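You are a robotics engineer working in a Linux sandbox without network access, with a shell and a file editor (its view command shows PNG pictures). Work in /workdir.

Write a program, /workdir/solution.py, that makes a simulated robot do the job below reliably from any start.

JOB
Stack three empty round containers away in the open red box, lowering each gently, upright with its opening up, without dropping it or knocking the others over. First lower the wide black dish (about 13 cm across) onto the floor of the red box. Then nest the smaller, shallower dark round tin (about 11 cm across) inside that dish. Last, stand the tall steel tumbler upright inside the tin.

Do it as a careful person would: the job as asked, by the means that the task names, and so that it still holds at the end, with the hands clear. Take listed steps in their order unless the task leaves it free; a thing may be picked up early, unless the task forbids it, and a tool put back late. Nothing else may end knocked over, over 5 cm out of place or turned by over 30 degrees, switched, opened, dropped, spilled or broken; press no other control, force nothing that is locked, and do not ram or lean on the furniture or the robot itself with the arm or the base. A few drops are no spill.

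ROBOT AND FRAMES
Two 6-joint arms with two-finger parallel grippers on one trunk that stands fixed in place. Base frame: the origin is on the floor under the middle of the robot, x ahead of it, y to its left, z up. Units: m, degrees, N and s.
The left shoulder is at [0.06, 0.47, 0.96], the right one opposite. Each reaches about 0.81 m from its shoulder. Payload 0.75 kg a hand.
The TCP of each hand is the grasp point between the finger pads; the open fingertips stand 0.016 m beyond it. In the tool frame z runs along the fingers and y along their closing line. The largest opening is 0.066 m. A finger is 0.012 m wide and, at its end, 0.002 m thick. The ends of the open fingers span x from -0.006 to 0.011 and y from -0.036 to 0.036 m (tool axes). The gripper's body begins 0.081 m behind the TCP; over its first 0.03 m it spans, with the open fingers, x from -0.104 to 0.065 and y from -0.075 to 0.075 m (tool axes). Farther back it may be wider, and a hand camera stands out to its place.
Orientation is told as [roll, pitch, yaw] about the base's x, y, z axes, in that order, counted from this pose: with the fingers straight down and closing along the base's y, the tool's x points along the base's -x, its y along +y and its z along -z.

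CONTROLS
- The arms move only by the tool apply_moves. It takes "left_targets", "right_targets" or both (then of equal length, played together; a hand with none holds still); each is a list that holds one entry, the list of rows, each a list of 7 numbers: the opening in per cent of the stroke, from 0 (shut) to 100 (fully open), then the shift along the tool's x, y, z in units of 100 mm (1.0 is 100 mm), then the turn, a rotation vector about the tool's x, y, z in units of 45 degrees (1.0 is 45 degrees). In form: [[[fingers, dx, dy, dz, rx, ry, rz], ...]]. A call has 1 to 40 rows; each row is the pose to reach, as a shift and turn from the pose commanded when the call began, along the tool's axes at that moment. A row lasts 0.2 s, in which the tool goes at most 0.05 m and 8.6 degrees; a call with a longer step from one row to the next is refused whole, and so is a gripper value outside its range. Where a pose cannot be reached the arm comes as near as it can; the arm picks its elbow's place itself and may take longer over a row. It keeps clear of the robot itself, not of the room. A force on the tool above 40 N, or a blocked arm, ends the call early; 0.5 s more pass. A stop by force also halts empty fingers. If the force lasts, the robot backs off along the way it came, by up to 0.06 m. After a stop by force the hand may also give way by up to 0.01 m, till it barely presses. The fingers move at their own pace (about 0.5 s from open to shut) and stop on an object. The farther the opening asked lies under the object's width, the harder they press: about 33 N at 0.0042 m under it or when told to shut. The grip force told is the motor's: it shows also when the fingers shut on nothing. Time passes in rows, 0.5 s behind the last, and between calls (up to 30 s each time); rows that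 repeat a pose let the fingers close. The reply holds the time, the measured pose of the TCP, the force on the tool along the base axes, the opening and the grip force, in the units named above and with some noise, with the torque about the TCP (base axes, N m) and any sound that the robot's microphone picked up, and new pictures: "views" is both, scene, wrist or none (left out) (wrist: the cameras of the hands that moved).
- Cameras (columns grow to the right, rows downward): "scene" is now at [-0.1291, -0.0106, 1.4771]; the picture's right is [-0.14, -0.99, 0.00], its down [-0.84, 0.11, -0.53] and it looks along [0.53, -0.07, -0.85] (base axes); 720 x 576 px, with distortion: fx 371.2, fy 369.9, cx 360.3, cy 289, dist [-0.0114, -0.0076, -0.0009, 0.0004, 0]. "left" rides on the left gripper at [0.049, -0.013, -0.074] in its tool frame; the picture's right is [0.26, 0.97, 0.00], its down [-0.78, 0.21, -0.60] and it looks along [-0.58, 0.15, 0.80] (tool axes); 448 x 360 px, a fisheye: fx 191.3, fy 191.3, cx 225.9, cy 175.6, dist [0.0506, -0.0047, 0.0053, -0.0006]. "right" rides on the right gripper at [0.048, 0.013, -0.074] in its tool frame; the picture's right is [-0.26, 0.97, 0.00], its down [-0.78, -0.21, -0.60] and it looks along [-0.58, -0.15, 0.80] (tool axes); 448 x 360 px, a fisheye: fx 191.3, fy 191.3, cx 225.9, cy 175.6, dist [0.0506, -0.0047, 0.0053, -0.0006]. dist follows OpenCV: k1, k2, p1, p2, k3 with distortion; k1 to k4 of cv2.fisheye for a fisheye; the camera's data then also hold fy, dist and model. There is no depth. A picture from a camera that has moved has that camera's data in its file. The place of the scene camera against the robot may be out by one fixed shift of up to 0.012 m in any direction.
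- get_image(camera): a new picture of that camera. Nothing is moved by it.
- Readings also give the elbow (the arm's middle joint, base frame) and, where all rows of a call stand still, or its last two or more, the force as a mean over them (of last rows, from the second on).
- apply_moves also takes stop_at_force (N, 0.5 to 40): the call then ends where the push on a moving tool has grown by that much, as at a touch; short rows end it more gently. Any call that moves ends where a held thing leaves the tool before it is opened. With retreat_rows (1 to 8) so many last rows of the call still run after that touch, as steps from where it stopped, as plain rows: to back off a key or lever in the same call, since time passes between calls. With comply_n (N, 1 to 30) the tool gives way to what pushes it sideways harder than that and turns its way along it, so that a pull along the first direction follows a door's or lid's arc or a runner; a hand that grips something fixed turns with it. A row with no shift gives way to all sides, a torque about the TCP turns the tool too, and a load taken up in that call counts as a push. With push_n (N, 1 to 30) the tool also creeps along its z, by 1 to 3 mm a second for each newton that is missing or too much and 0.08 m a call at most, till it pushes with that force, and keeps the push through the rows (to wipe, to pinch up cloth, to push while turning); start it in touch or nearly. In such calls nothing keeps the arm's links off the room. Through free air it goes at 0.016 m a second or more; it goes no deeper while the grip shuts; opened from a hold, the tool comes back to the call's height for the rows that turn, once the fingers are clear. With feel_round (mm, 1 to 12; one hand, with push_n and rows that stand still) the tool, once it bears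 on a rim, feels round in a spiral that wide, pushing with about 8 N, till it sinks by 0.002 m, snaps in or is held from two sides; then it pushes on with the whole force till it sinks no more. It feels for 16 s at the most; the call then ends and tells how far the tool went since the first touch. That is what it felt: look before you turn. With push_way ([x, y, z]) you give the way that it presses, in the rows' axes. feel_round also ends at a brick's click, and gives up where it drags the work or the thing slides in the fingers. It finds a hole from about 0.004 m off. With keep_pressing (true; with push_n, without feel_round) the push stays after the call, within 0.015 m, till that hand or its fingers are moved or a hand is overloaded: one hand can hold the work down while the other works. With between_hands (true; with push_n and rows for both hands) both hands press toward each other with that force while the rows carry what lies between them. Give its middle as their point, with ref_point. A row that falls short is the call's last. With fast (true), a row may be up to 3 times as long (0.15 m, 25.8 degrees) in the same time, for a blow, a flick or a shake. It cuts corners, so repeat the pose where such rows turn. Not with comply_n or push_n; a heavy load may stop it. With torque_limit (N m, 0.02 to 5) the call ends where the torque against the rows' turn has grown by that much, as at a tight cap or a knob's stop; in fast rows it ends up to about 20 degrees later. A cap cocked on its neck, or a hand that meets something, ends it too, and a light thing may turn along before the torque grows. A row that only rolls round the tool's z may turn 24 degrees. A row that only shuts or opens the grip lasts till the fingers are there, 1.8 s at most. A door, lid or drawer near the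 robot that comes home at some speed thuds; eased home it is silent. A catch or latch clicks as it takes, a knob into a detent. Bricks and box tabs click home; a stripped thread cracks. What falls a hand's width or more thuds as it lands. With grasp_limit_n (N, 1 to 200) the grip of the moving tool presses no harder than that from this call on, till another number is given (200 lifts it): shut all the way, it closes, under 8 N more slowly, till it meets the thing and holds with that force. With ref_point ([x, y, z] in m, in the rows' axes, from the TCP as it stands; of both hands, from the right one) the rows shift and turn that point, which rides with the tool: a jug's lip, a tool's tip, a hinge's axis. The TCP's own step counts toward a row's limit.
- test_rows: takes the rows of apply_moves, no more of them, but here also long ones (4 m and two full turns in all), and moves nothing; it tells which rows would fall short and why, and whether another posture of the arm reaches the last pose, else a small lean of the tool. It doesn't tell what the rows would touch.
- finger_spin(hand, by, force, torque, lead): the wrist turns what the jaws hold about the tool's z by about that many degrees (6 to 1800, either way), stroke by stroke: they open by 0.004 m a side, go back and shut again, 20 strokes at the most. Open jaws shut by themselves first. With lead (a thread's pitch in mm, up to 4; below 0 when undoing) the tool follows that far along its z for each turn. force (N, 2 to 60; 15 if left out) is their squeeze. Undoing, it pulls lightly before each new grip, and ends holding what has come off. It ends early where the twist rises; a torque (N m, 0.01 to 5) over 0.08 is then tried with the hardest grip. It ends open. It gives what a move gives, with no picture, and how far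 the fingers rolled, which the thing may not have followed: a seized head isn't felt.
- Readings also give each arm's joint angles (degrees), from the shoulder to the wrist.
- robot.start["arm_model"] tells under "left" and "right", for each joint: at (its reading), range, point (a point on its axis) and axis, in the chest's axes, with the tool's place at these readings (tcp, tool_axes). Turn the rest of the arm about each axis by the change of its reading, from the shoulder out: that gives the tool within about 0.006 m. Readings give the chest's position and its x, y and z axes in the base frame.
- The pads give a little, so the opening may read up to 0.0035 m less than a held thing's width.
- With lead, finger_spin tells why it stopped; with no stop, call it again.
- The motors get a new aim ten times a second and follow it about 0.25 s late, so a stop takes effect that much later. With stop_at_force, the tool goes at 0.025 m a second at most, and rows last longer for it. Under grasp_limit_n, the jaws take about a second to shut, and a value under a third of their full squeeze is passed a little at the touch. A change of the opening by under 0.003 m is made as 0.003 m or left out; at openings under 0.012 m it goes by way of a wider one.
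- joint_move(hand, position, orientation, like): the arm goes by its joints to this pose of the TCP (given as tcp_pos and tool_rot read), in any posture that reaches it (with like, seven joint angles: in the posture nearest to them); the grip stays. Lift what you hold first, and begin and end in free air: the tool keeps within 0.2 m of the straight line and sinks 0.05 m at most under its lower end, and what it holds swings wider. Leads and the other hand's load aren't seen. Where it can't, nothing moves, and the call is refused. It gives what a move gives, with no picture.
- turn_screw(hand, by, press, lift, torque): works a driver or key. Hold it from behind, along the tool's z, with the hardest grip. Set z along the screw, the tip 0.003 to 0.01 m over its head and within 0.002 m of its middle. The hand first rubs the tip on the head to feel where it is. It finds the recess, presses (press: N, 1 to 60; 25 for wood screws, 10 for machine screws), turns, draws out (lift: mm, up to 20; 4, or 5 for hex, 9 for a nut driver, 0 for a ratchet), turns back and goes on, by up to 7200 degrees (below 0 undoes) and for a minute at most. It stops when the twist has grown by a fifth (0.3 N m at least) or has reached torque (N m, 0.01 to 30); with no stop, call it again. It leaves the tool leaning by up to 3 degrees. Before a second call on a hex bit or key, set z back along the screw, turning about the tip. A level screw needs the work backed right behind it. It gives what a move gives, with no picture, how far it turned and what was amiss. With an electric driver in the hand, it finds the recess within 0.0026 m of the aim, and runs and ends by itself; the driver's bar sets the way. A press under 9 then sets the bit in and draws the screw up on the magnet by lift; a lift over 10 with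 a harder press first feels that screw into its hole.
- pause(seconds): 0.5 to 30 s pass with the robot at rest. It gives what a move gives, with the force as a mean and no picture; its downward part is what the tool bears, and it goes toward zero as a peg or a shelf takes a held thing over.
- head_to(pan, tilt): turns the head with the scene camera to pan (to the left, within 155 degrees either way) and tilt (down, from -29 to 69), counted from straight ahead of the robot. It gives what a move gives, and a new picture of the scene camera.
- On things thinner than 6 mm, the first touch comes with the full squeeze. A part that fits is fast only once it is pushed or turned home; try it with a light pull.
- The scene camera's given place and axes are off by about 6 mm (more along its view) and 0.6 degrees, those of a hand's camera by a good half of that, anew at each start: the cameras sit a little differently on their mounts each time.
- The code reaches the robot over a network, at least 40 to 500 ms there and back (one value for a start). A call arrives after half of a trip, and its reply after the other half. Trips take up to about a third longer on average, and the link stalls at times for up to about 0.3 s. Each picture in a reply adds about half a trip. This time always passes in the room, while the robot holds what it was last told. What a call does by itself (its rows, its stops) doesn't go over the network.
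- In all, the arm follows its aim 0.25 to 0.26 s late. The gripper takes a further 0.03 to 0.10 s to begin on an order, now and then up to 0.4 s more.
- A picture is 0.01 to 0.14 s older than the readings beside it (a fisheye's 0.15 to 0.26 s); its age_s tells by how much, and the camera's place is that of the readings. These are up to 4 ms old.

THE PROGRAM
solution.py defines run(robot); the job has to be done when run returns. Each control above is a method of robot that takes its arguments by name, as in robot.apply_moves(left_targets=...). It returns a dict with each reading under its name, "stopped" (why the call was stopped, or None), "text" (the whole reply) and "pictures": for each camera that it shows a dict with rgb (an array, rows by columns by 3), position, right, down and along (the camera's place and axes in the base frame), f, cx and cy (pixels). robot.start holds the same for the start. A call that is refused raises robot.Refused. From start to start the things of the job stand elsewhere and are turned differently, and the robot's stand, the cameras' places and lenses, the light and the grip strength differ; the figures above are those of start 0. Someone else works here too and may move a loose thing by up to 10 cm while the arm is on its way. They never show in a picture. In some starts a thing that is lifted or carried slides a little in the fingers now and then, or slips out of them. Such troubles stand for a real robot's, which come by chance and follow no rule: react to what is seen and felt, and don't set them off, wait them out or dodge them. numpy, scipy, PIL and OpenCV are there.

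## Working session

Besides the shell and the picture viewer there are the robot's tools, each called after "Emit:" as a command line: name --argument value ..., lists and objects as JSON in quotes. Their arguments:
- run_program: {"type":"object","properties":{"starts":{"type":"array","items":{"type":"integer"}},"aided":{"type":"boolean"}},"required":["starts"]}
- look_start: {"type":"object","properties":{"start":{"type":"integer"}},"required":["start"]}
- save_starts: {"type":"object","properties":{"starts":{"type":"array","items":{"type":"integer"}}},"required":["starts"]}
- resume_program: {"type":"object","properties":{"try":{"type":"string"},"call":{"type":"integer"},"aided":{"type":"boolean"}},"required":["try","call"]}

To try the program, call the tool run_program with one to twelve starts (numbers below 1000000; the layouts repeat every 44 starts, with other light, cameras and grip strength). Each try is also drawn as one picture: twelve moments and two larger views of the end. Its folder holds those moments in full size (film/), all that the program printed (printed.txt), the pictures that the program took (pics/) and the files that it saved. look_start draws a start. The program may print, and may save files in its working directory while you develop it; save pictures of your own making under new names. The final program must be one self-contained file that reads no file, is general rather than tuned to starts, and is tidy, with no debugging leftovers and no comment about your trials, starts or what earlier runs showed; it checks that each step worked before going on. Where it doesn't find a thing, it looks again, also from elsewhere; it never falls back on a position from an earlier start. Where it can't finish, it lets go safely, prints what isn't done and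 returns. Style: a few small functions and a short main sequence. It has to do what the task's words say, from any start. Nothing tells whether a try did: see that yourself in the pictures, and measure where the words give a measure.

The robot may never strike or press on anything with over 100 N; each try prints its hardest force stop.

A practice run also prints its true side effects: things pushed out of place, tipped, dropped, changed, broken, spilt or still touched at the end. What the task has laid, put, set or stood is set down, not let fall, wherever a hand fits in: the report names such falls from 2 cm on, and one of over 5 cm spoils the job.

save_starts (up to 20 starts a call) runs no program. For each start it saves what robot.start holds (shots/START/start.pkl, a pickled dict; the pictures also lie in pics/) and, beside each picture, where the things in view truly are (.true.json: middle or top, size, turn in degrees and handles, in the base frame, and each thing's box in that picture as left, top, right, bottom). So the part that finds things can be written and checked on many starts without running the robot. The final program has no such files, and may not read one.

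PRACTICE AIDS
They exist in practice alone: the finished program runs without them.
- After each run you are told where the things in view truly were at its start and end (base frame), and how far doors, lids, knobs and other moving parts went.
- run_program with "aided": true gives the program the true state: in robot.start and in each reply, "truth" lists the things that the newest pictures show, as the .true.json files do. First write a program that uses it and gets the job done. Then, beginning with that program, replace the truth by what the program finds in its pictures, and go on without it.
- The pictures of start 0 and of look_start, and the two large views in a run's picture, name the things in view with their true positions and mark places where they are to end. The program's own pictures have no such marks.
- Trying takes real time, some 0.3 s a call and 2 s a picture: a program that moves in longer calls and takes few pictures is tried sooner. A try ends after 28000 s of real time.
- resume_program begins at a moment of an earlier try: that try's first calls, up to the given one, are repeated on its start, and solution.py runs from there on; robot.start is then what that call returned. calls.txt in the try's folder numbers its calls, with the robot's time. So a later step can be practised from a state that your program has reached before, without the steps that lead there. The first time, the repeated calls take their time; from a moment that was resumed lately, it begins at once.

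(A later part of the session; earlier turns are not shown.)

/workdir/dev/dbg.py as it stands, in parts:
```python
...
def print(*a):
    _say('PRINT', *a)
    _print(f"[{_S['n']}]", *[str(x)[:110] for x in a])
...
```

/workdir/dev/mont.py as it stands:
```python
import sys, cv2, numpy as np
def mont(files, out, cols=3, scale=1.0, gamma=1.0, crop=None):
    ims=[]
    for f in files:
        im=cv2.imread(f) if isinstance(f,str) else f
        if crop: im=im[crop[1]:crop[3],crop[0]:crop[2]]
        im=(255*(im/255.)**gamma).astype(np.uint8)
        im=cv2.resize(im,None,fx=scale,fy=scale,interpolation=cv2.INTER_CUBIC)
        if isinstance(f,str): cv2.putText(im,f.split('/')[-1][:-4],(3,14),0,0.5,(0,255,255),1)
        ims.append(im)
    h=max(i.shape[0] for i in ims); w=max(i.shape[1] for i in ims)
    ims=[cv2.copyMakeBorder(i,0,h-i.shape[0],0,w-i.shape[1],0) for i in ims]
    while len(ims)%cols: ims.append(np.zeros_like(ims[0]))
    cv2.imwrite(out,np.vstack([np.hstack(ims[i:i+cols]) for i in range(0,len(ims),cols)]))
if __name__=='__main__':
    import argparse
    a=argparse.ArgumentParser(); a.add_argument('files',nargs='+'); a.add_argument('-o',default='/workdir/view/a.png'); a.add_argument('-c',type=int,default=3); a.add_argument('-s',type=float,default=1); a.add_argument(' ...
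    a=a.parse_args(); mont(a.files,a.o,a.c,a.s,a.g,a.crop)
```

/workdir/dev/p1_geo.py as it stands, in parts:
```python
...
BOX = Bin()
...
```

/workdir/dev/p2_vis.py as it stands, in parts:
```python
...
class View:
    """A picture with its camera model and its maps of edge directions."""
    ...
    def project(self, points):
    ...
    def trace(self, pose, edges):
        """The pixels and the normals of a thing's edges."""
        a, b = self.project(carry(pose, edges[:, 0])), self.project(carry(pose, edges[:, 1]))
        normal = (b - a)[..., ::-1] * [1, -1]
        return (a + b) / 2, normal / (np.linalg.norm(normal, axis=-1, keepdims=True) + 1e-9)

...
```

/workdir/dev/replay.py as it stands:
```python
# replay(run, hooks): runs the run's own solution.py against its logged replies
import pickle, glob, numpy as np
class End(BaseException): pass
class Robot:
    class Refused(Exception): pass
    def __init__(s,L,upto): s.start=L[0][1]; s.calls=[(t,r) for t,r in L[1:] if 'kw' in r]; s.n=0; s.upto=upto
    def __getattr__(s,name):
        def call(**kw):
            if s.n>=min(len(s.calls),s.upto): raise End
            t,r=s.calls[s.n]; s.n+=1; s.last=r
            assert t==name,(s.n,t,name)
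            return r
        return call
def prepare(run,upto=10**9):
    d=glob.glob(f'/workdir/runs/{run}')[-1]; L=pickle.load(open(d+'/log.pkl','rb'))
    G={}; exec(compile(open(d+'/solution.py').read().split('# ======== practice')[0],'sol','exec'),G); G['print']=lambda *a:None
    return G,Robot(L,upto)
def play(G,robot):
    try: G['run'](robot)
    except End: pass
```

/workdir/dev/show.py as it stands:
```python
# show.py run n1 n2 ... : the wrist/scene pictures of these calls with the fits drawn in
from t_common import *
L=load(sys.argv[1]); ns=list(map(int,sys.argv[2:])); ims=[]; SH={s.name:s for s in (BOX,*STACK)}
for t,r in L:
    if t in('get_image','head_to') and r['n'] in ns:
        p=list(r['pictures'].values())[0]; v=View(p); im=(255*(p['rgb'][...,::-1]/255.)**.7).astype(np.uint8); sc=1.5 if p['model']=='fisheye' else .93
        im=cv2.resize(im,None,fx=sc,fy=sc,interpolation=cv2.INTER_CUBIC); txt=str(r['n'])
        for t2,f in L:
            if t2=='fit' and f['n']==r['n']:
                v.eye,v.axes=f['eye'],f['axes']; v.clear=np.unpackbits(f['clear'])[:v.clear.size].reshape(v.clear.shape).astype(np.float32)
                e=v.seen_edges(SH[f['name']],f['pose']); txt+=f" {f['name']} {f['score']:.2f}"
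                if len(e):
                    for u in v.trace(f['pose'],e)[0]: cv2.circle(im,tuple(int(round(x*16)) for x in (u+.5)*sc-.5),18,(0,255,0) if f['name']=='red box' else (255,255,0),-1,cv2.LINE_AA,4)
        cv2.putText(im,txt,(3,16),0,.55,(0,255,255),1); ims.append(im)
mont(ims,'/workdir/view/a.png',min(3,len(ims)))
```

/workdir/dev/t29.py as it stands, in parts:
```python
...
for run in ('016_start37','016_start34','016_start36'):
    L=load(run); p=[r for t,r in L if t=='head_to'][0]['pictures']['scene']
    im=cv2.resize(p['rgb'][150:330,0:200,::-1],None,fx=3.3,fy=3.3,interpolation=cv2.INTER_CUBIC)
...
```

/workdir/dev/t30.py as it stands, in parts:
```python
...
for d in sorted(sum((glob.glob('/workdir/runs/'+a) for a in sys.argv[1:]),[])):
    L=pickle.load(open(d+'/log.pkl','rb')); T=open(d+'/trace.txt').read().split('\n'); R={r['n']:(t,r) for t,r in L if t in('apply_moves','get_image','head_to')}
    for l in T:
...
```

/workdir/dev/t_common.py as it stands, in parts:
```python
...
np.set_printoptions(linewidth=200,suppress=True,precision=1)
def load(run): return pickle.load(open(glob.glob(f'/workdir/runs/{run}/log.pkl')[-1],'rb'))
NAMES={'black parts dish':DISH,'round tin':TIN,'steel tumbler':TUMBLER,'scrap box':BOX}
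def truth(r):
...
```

```bash
cd /workdir/dev; cat > t32.py <<'E'
import glob,re,sys,numpy as np
for d in sorted(sum((glob.glob('/workdir/runs/'+a) for a in sys.argv[1:]),[])):
    first=False
    for l in open(d+'/trace.txt'):
        if 'PICK' in l: name=l.split()[3]; first=True
        m=re.search(r'\[(\d+)\]   hold (\S+) change \[(.*?)\]',l)
        if m:
            c=np.array(m[3].split(),float)
            if (not first and np.linalg.norm(c[:3])>3.5) or float(m[2])<.55: print(d.split('runs/')[1],name,m[1],m[2],c)
            first=False
E
python t32.py '015*' '016*'
```

```text
015_start10 tumbler 133 0.67 [-3.6 -0.5  1.1 -0.5  0.4 -0. ]
015_start10 tumbler 140 0.92 [ 2.8  0.4 -2.8  0.7 -1.1  0. ]
016_start21 tumbler 130 0.70 [ 2.9  3.2  3.2 -1.7  1.7 -0.2]
016_start21 tumbler 136 0.70 [-2.1 -3.  -2.1  1.5 -1.3  0.2]
016_start21 tumbler 140 0.70 [ 2.5  2.5  2.5 -1.   1.3 -0.3]
016_start25 tumbler 228 0.57 [-6.  -1.1 -4.8 -0.3 -0.2  0.6]
016_start25 tumbler 231 0.70 [ 5.9 -2.4 -1.3  1.8 -0.3 -0.4]
016_start25 tumbler 236 0.65 [-5.6  2.4  1.4 -1.8  0.3  0.4]
016_start30 tumbler 130 0.83 [ 9.8  2.5 14.1 -0.8  7.4 -0.6]
016_start36 tumbler 221 0.71 [-3.5 -0.3  2.3  1.5  0.2 -0.1]
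016_start36 tumbler 237 0.88 [ 3.4 -0.6 -1.9 -1.  -0.3  0.2]
016_start7 tumbler 177 0.79 [ 0.1 -4.   4.2  1.3  0.8  0.7]
016_start7 tumbler 181 0.89 [ 0.4  4.5 -2.3 -1.8 -0.1  0.3]
```

```bash
cd /workdir/dev; grep -h "hold\|lower to -15" ../runs/016_start30/trace.txt | tail -7 | cut -c1-200; python show.py 016_start30 124 126 130 134 139; cp ../view/a.png ../view/b.png; python show.py 016_start21 128 130 133 136 140; python - <<'E'
import cv2,numpy as np
a=cv2.imread('/workdir/view/a.png'); b=cv2.imread('/workdir/view/b.png'); w=max(a.shape[1],b.shape[1])
pad=lambda i:np.pad(i,((0,0),(0,w-i.shape[1]),(0,0)))
cv2.imwrite('/workdir/view/a.png',cv2.resize(np.vstack([pad(b),pad(a)]),None,fx=.8,fy=.8,interpolation=cv2.INTER_AREA))
E
```

```text
[92]   hold 0.92 change [-0.1  0.2 -0.3  0.2 -0.5 -0.1] held true-est (box axes) [-0.6  0.1 -3.0] tilt true 5 est 5.12 w 2.40
[124]   hold 0.89 change [ 2.3 -3.6  7.2  1.1 -0.2  0.0] held true-est (box axes) [-0.3  2.7  5.4] tilt true 2 est 0.87 w 5.10
[126]   hold 0.96 change [ 0.0 -0.7  0.5  0.5  0.1  0.1] held true-est (box axes) [-2.1  2.1  5.9] tilt true 2 est 1.13 w 5.10
[130]   hold 0.83 change [ 9.8  2.5 14.1 -0.8  7.4 -0.6] held true-est (box axes) [-11.4  -3.7   9.8] tilt true 4 est 8.60 w 5.10
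[133]   hold 0.86 change [-0.6  0.5 -2.3 -0.5 -0.3 -0.6] held true-est (box axes) [-8.8 -5.2  6.1] tilt true 2 est 3.59 w 5.10
[137]   hold 0.86 change [ 0.1 -0.1 -0.2  0.0 -0.0 -0.0] held true-est (box axes) [-8.0 -4.4  5.3] tilt true 3 est 1.72 w 5.10
[148]  lower to -15.00 got -1.45 calls 11 off [ 2.2 -2.5] w 5.10 tau -5.14 held true-est (box axes) [-7.4 -7.3  6.2] tilt true 4 est 1.24 w 5.10
```

View /workdir/view/a.png

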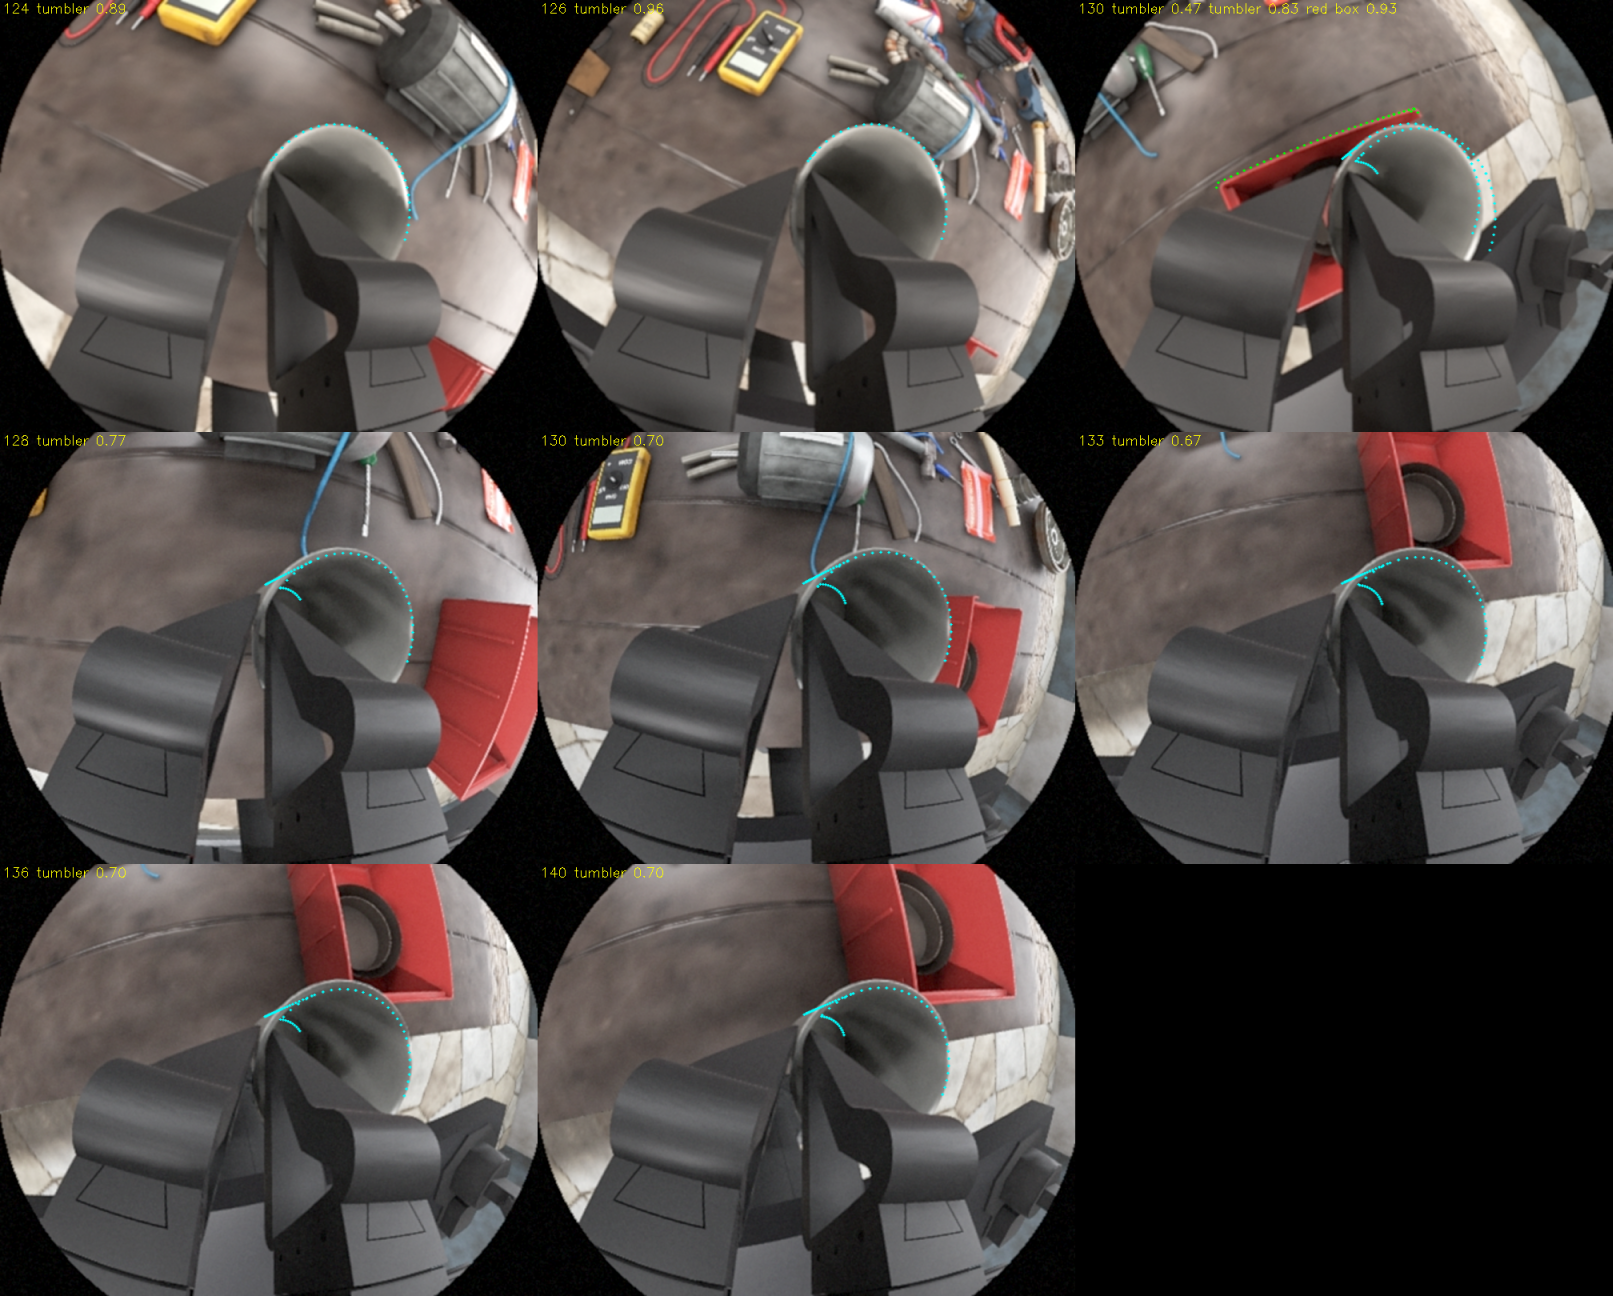

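```bash
cd /workdir/dev; cat > t33.py <<'E'
from t_common import *
import re
ims=[]
for d in sorted(sum((glob.glob('/workdir/runs/'+a) for a in sys.argv[1:]),[])):
    L=pickle.load(open(d+'/log.pkl','rb'))
    ns=[int(m[1]) for m in re.finditer(r'\[(\d+)\] PLACE BOX.*tumbler',open(d+'/trace.txt').read())]
    if not ns: continue
    r=next(r for t,r in L if t=='get_image' and r['n']>ns[-1] and 'scene' in r['pictures']); v=View(r['pictures']['scene'])
    b=[x for x in r['truth'] if x['name']=='scrap box'][0]; u=v.project(np.array(b['centre'])+[0,0,.11]).astype(int)
    im=(255*(v.picture['rgb'][u[1]-60:u[1]+70,u[0]-65:u[0]+65,::-1]/255.)**.7).astype(np.uint8); im=cv2.resize(im,None,fx=3,fy=3,interpolation=cv2.INTER_CUBIC)
    cv2.putText(im,d.split('runs/')[1],(3,16),0,.55,(0,255,255),1); ims.append(im)
mont(ims,'/workdir/view/a.png',5)
E
python t33.py '015*' '016*' '014_start[259]'
```

```text
(no output)
```

View /workdir/view/a.png

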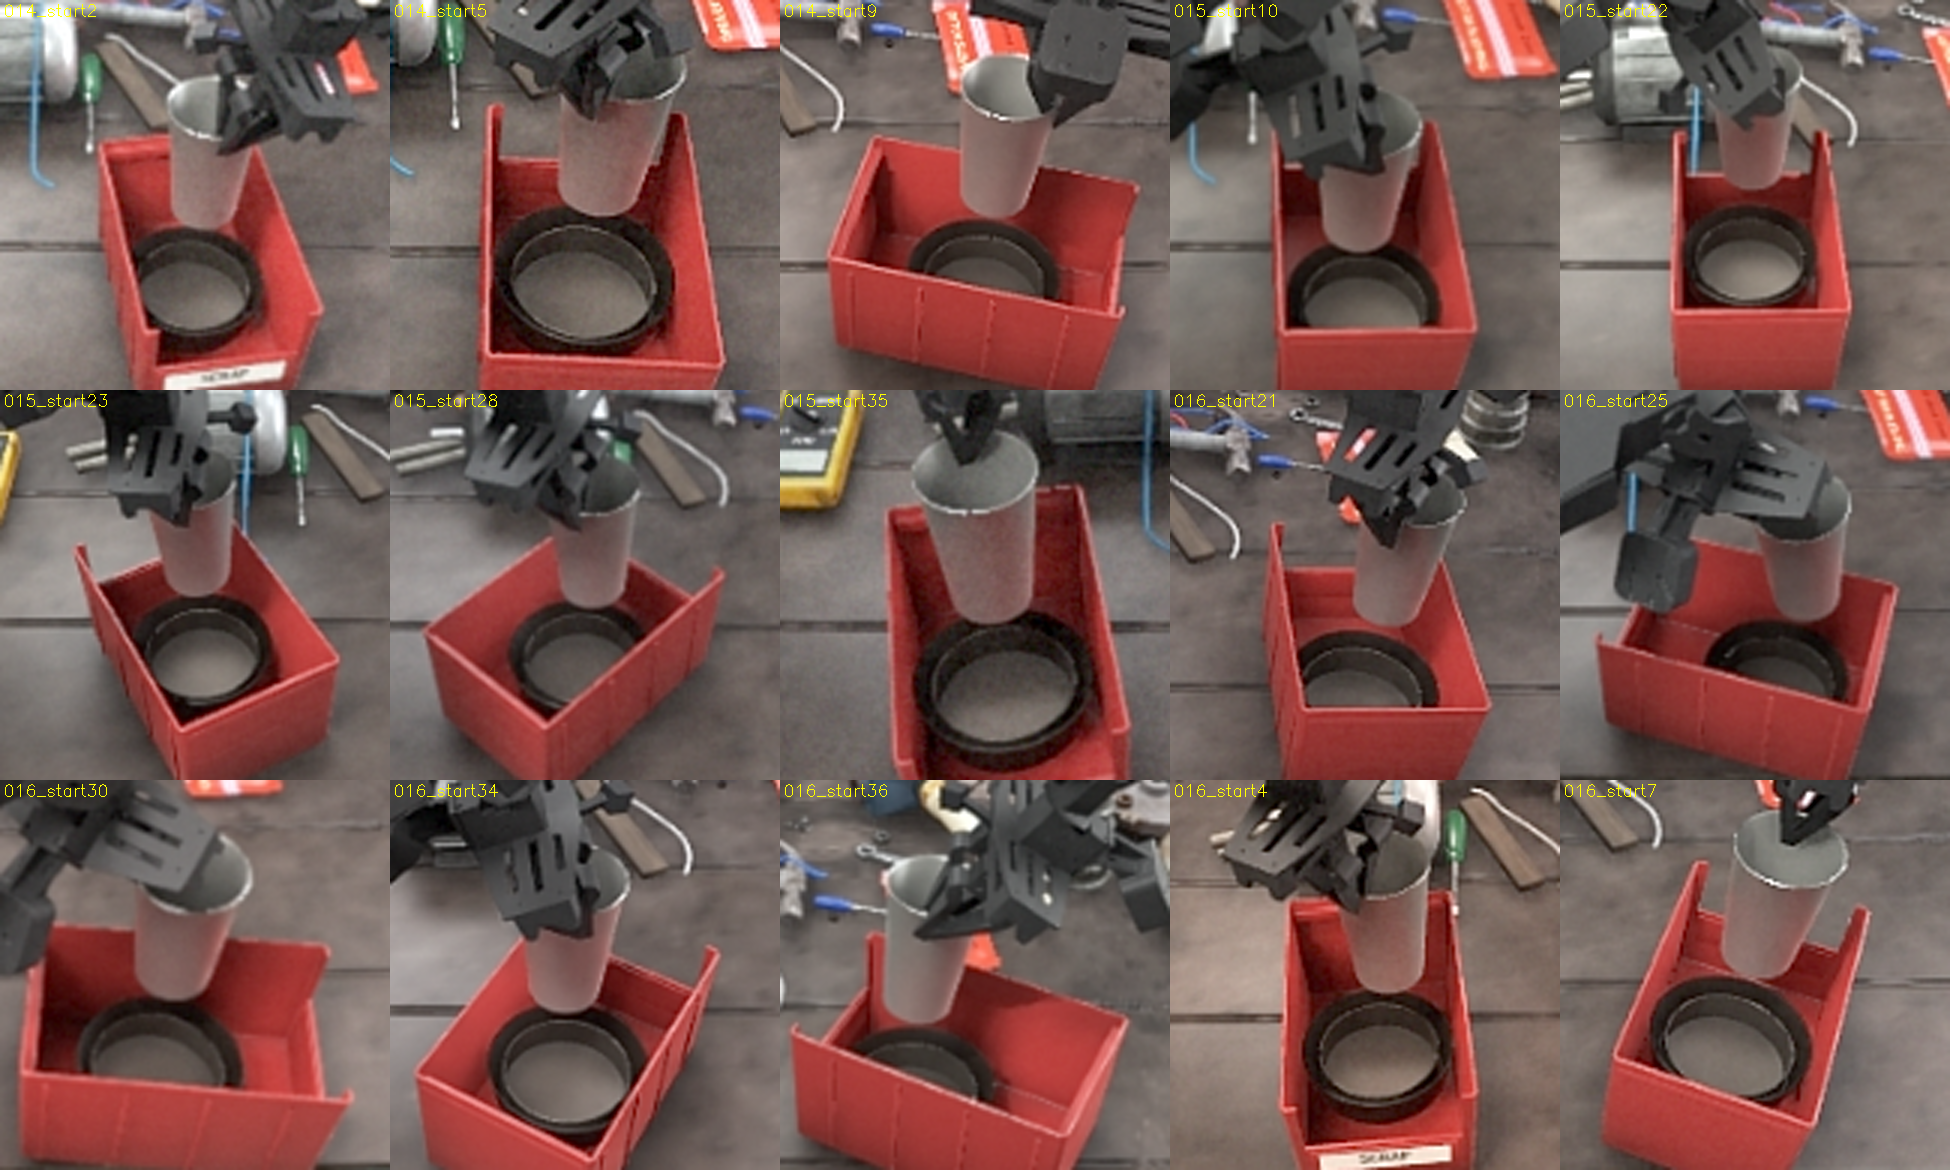

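```bash
cd /workdir/dev; cat events.py shadow.py t13.py
```

```text
# events.py run... : extract what the estimator was given, for shadow.py
from replay import *
import sys,os
for d in sorted(sum((glob.glob(f'/workdir/runs/{a}') for a in sys.argv[1:]),[])):
    if os.path.exists(d+'/ev.pkl'): continue
    G,rb=prepare(d.split('/')[-1]); E=[]; st={'in':0,'cup':{}}
    def state(arm):
        if st['cup'].get(arm.side) is not arm.cup: E.append(('cup',arm.side,arm.cup and arm.cup.name,arm.hold)); st['cup'][arm.side]=arm.cup
    def wrap(cls,name,kind):
        f=getattr(cls,name)
        def g(self,*a,**k):
            arm=a[0] if kind=='sight' else self; state(arm)
            if kind=='look' and st['in']: return f(self,*a,**k)
            extra=([t.name for t in a[1]],a[2],{t.name:p for t,p in self.poses.items()}) if kind=='sight' else ()
            E.append((kind,arm.side,rb.n+1,arm.grip,*extra)); st['in']+=kind=='sight'
            try: return f(self,*a,**k)
            finally: st['in']-=kind=='sight'
        setattr(cls,name,g)
    wrap(G['Arm'],'send','send'); wrap(G['Arm'],'look','look'); wrap(G['Bench'],'sight','sight')
    play(G,rb); pickle.dump(E,open(d+'/ev.pkl','wb')); print(d,len(E),rb.n,flush=True)
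# shadow.py 'runs glob' 'setup code' [v] : the present estimator on logged pictures, against the truth
from t_common import *
import os
SH={s.name:s for s in (BOX,*STACK)}; NM={v:k for k,v in NAMES.items()}
import t_common; exec(sys.argv[2],vars(t_common)); verbose=len(sys.argv)>3
rows=[]; tilts={c:[] for c in STACK}; slid=[]; low=[]
for d in sorted(sum((glob.glob(f'/workdir/runs/{a}') for a in sys.argv[1].split()),[])):
    if not os.path.exists(d+'/ev.pkl'): continue
    L=pickle.load(open(d+'/log.pkl','rb')); R={r['n']:r for t,r in L if 'kw' in r}
    class Rb:
        start=L[0][1]
        def get_image(s,**k): return R[s.n]
        apply_moves=get_image
    rb=Rb(); arms={h:Arm(rb,h) for h in SHOULDERS}; b=Bench(rb); b.alarm=lambda t:low.append((d[14:],rb.n,'alarm',t.name)); last=None
    for e in pickle.load(open(d+'/ev.pkl','rb')):
        a=arms[e[1]]
        if e[0]=='cup':
            a.cup=SH.get(e[2]); a.gripped=a.hold=e[3]
            if last: rows.append(last); last=None
            continue
        if e[2] not in R: break
        rb.n,a.grip=e[2:4]; g0=a.gripped
        try:
            if e[0]=='send': a.send(np.eye(4)[None]); continue
            elif e[0]=='look': a.look() if a.cup or a.grip==OPEN else None
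            else: b.poses={SH[k]:p for k,p in e[6].items()}; b.stacked=[c for c in STACK if c in b.poses and b.in_box(b.poses[c])]; b.sight(a,[SH[k] for k in e[4]],e[5])
        except Mishap as m: low.append((d[14:],rb.n,str(m)[-14:]))
        if a.cup:
            if a.gripped is not g0: slid.append((d[14:],rb.n))
            T={NAMES[t['name']]:t for t in R[rb.n]['truth'] if t['name'] in NAMES}
            if a.cup in T:
                est=a.pose@a.hold; te=np.degrees(np.arccos(min(1,est[2,2]))); tilts[a.cup].append(te-T[a.cup]['tilt'])
                if e[0]=='sight' and BOX in T and b.in_box(frame([*est[:2,3],.76])):
                    err=1000*(np.array(T[a.cup]['centre'])-[*T[BOX]['centre'][:2],TABLE]-carry(est,np.array([[0,0,a.cup.height/2]]))[0]+b.poses[BOX][:3,3])@b.poses[BOX][:3,:3]
                    last=(d[14:],rb.n,a.cup,*err,te,T[a.cup]['tilt'])
print(sys.argv[2][:100])
for c in STACK:
    A=np.array([r[3:] for r in rows if r[2] is c]); t=np.array(tilts[c])
    print(f' {c.name:8}{len(A)} rms',np.sqrt((A[:,:3]**2).mean(0)),'mean',A[:,:3].mean(0),'max',abs(A[:,:3]).max(0),'tilt rms %.1f max %.1f'%(np.sqrt((t**2).mean()),abs(t).max()))
print(' slid',slid,'low',low)
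if verbose:
    for r in rows: print(r[0],r[1],r[2].name,np.array(r[3:]))
from t_common import *
import json
R=[]
def go(s,pic,T):
    v=View(pic); P={}; row=[s]
    for sh in(BOX,DISH,TIN,TUMBLER):
        f=search_table(v,sh,list(P.items())); P[sh]=f.pose; d=diff(f.pose,T[sh]) if sh in T else np.full(6,99)
        if not (np.hypot(*d[:2])<32 and (sh is not BOX or abs((d[5]+90)%180-90)<3)): print(s,'BAD',sh.name,round(f.score,2),d)
        elif sh is BOX and abs(d[5])>90: print(s,'flipped',end='; ')
        row+=[f.score]+([search_table(v,sh,list(P.items())).score] if sh is not BOX else [])
    R.append(row)
if sys.argv[1]=='a':
    for s in range(100,111):
        r=[r for t,r in load(f'008_start{s}') if t=='survey'][0]; go(s,r['pictures']['scene'],truth(r))
for s in range(0,17) if sys.argv[1]=='a' else range(17,44):
    r=pickle.load(open(f'/workdir/shots/{s}/start.pkl','rb'))
    go(s,r['pictures']['scene'],truth({'truth':json.load(open(f'/workdir/shots/{s}/pics/000_scene.true.json'))['things']}))
R=np.array(R); print()
for j,nm in enumerate(['box','dish','dish2nd','tin','tin2nd','tum','tum2nd']):
    o=np.argsort(R[:,j+1]*(-1 if '2nd' in nm else 1))[:6]; print(nm,[(int(R[i,0]),float(round(R[i,j+1],2))) for i in o])
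```

```bash
cd /workdir/dev; cat replay.py | head -40; sed -i "s/    wrap(G\['Arm'\],'send','send');/    wrap(G['Bench'],'check_unmoved','watch'); wrap(G['Arm'],'send','send');/; s/arm=a\[0\] if kind=='sight' else self/arm=a[0] if kind in('sight','watch') else self/" events.py; rm -f ../runs/01[34]*/ev.pkl; (OMP_NUM_THREADS=1 python events.py '014*' '015*' > /tmp/e1.txt 2>&1 &) ; OMP_NUM_THREADS=1 timeout 560 python events.py '016*'; cat /tmp/e1.txt
```

```text
# replay(run, hooks): runs the run's own solution.py against its logged replies
import pickle, glob, numpy as np
class End(BaseException): pass
class Robot:
    class Refused(Exception): pass
    def __init__(s,L,upto): s.start=L[0][1]; s.calls=[(t,r) for t,r in L[1:] if 'kw' in r]; s.n=0; s.upto=upto
    def __getattr__(s,name):
        def call(**kw):
            if s.n>=min(len(s.calls),s.upto): raise End
            t,r=s.calls[s.n]; s.n+=1; s.last=r
            assert t==name,(s.n,t,name)
            return r
        return call
def prepare(run,upto=10**9):
    d=glob.glob(f'/workdir/runs/{run}')[-1]; L=pickle.load(open(d+'/log.pkl','rb'))
    G={}; exec(compile(open(d+'/solution.py').read().split('# ======== practice')[0],'sol','exec'),G); G['print']=lambda *a:None
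    return G,Robot(L,upto)
def play(G,robot):
    try: G['run'](robot)
    except End: pass
/workdir/runs/016_start21 205 202
/workdir/runs/016_start25 259 255
/workdir/runs/016_start30 161 159
/workdir/runs/016_start34 156 154
/workdir/runs/016_start36 255 253
/workdir/runs/016_start37 210 218
/workdir/runs/016_start4 178 177
/workdir/runs/016_start7 206 204
/workdir/runs/014_start12 171 169
/workdir/runs/014_start19 189 187
/workdir/runs/014_start2 257 254
/workdir/runs/014_start5 251 247
/workdir/runs/014_start6 208 205
/workdir/runs/014_start9 269 272
/workdir/runs/015_start10 159 157
/workdir/runs/015_start21 120 120
```

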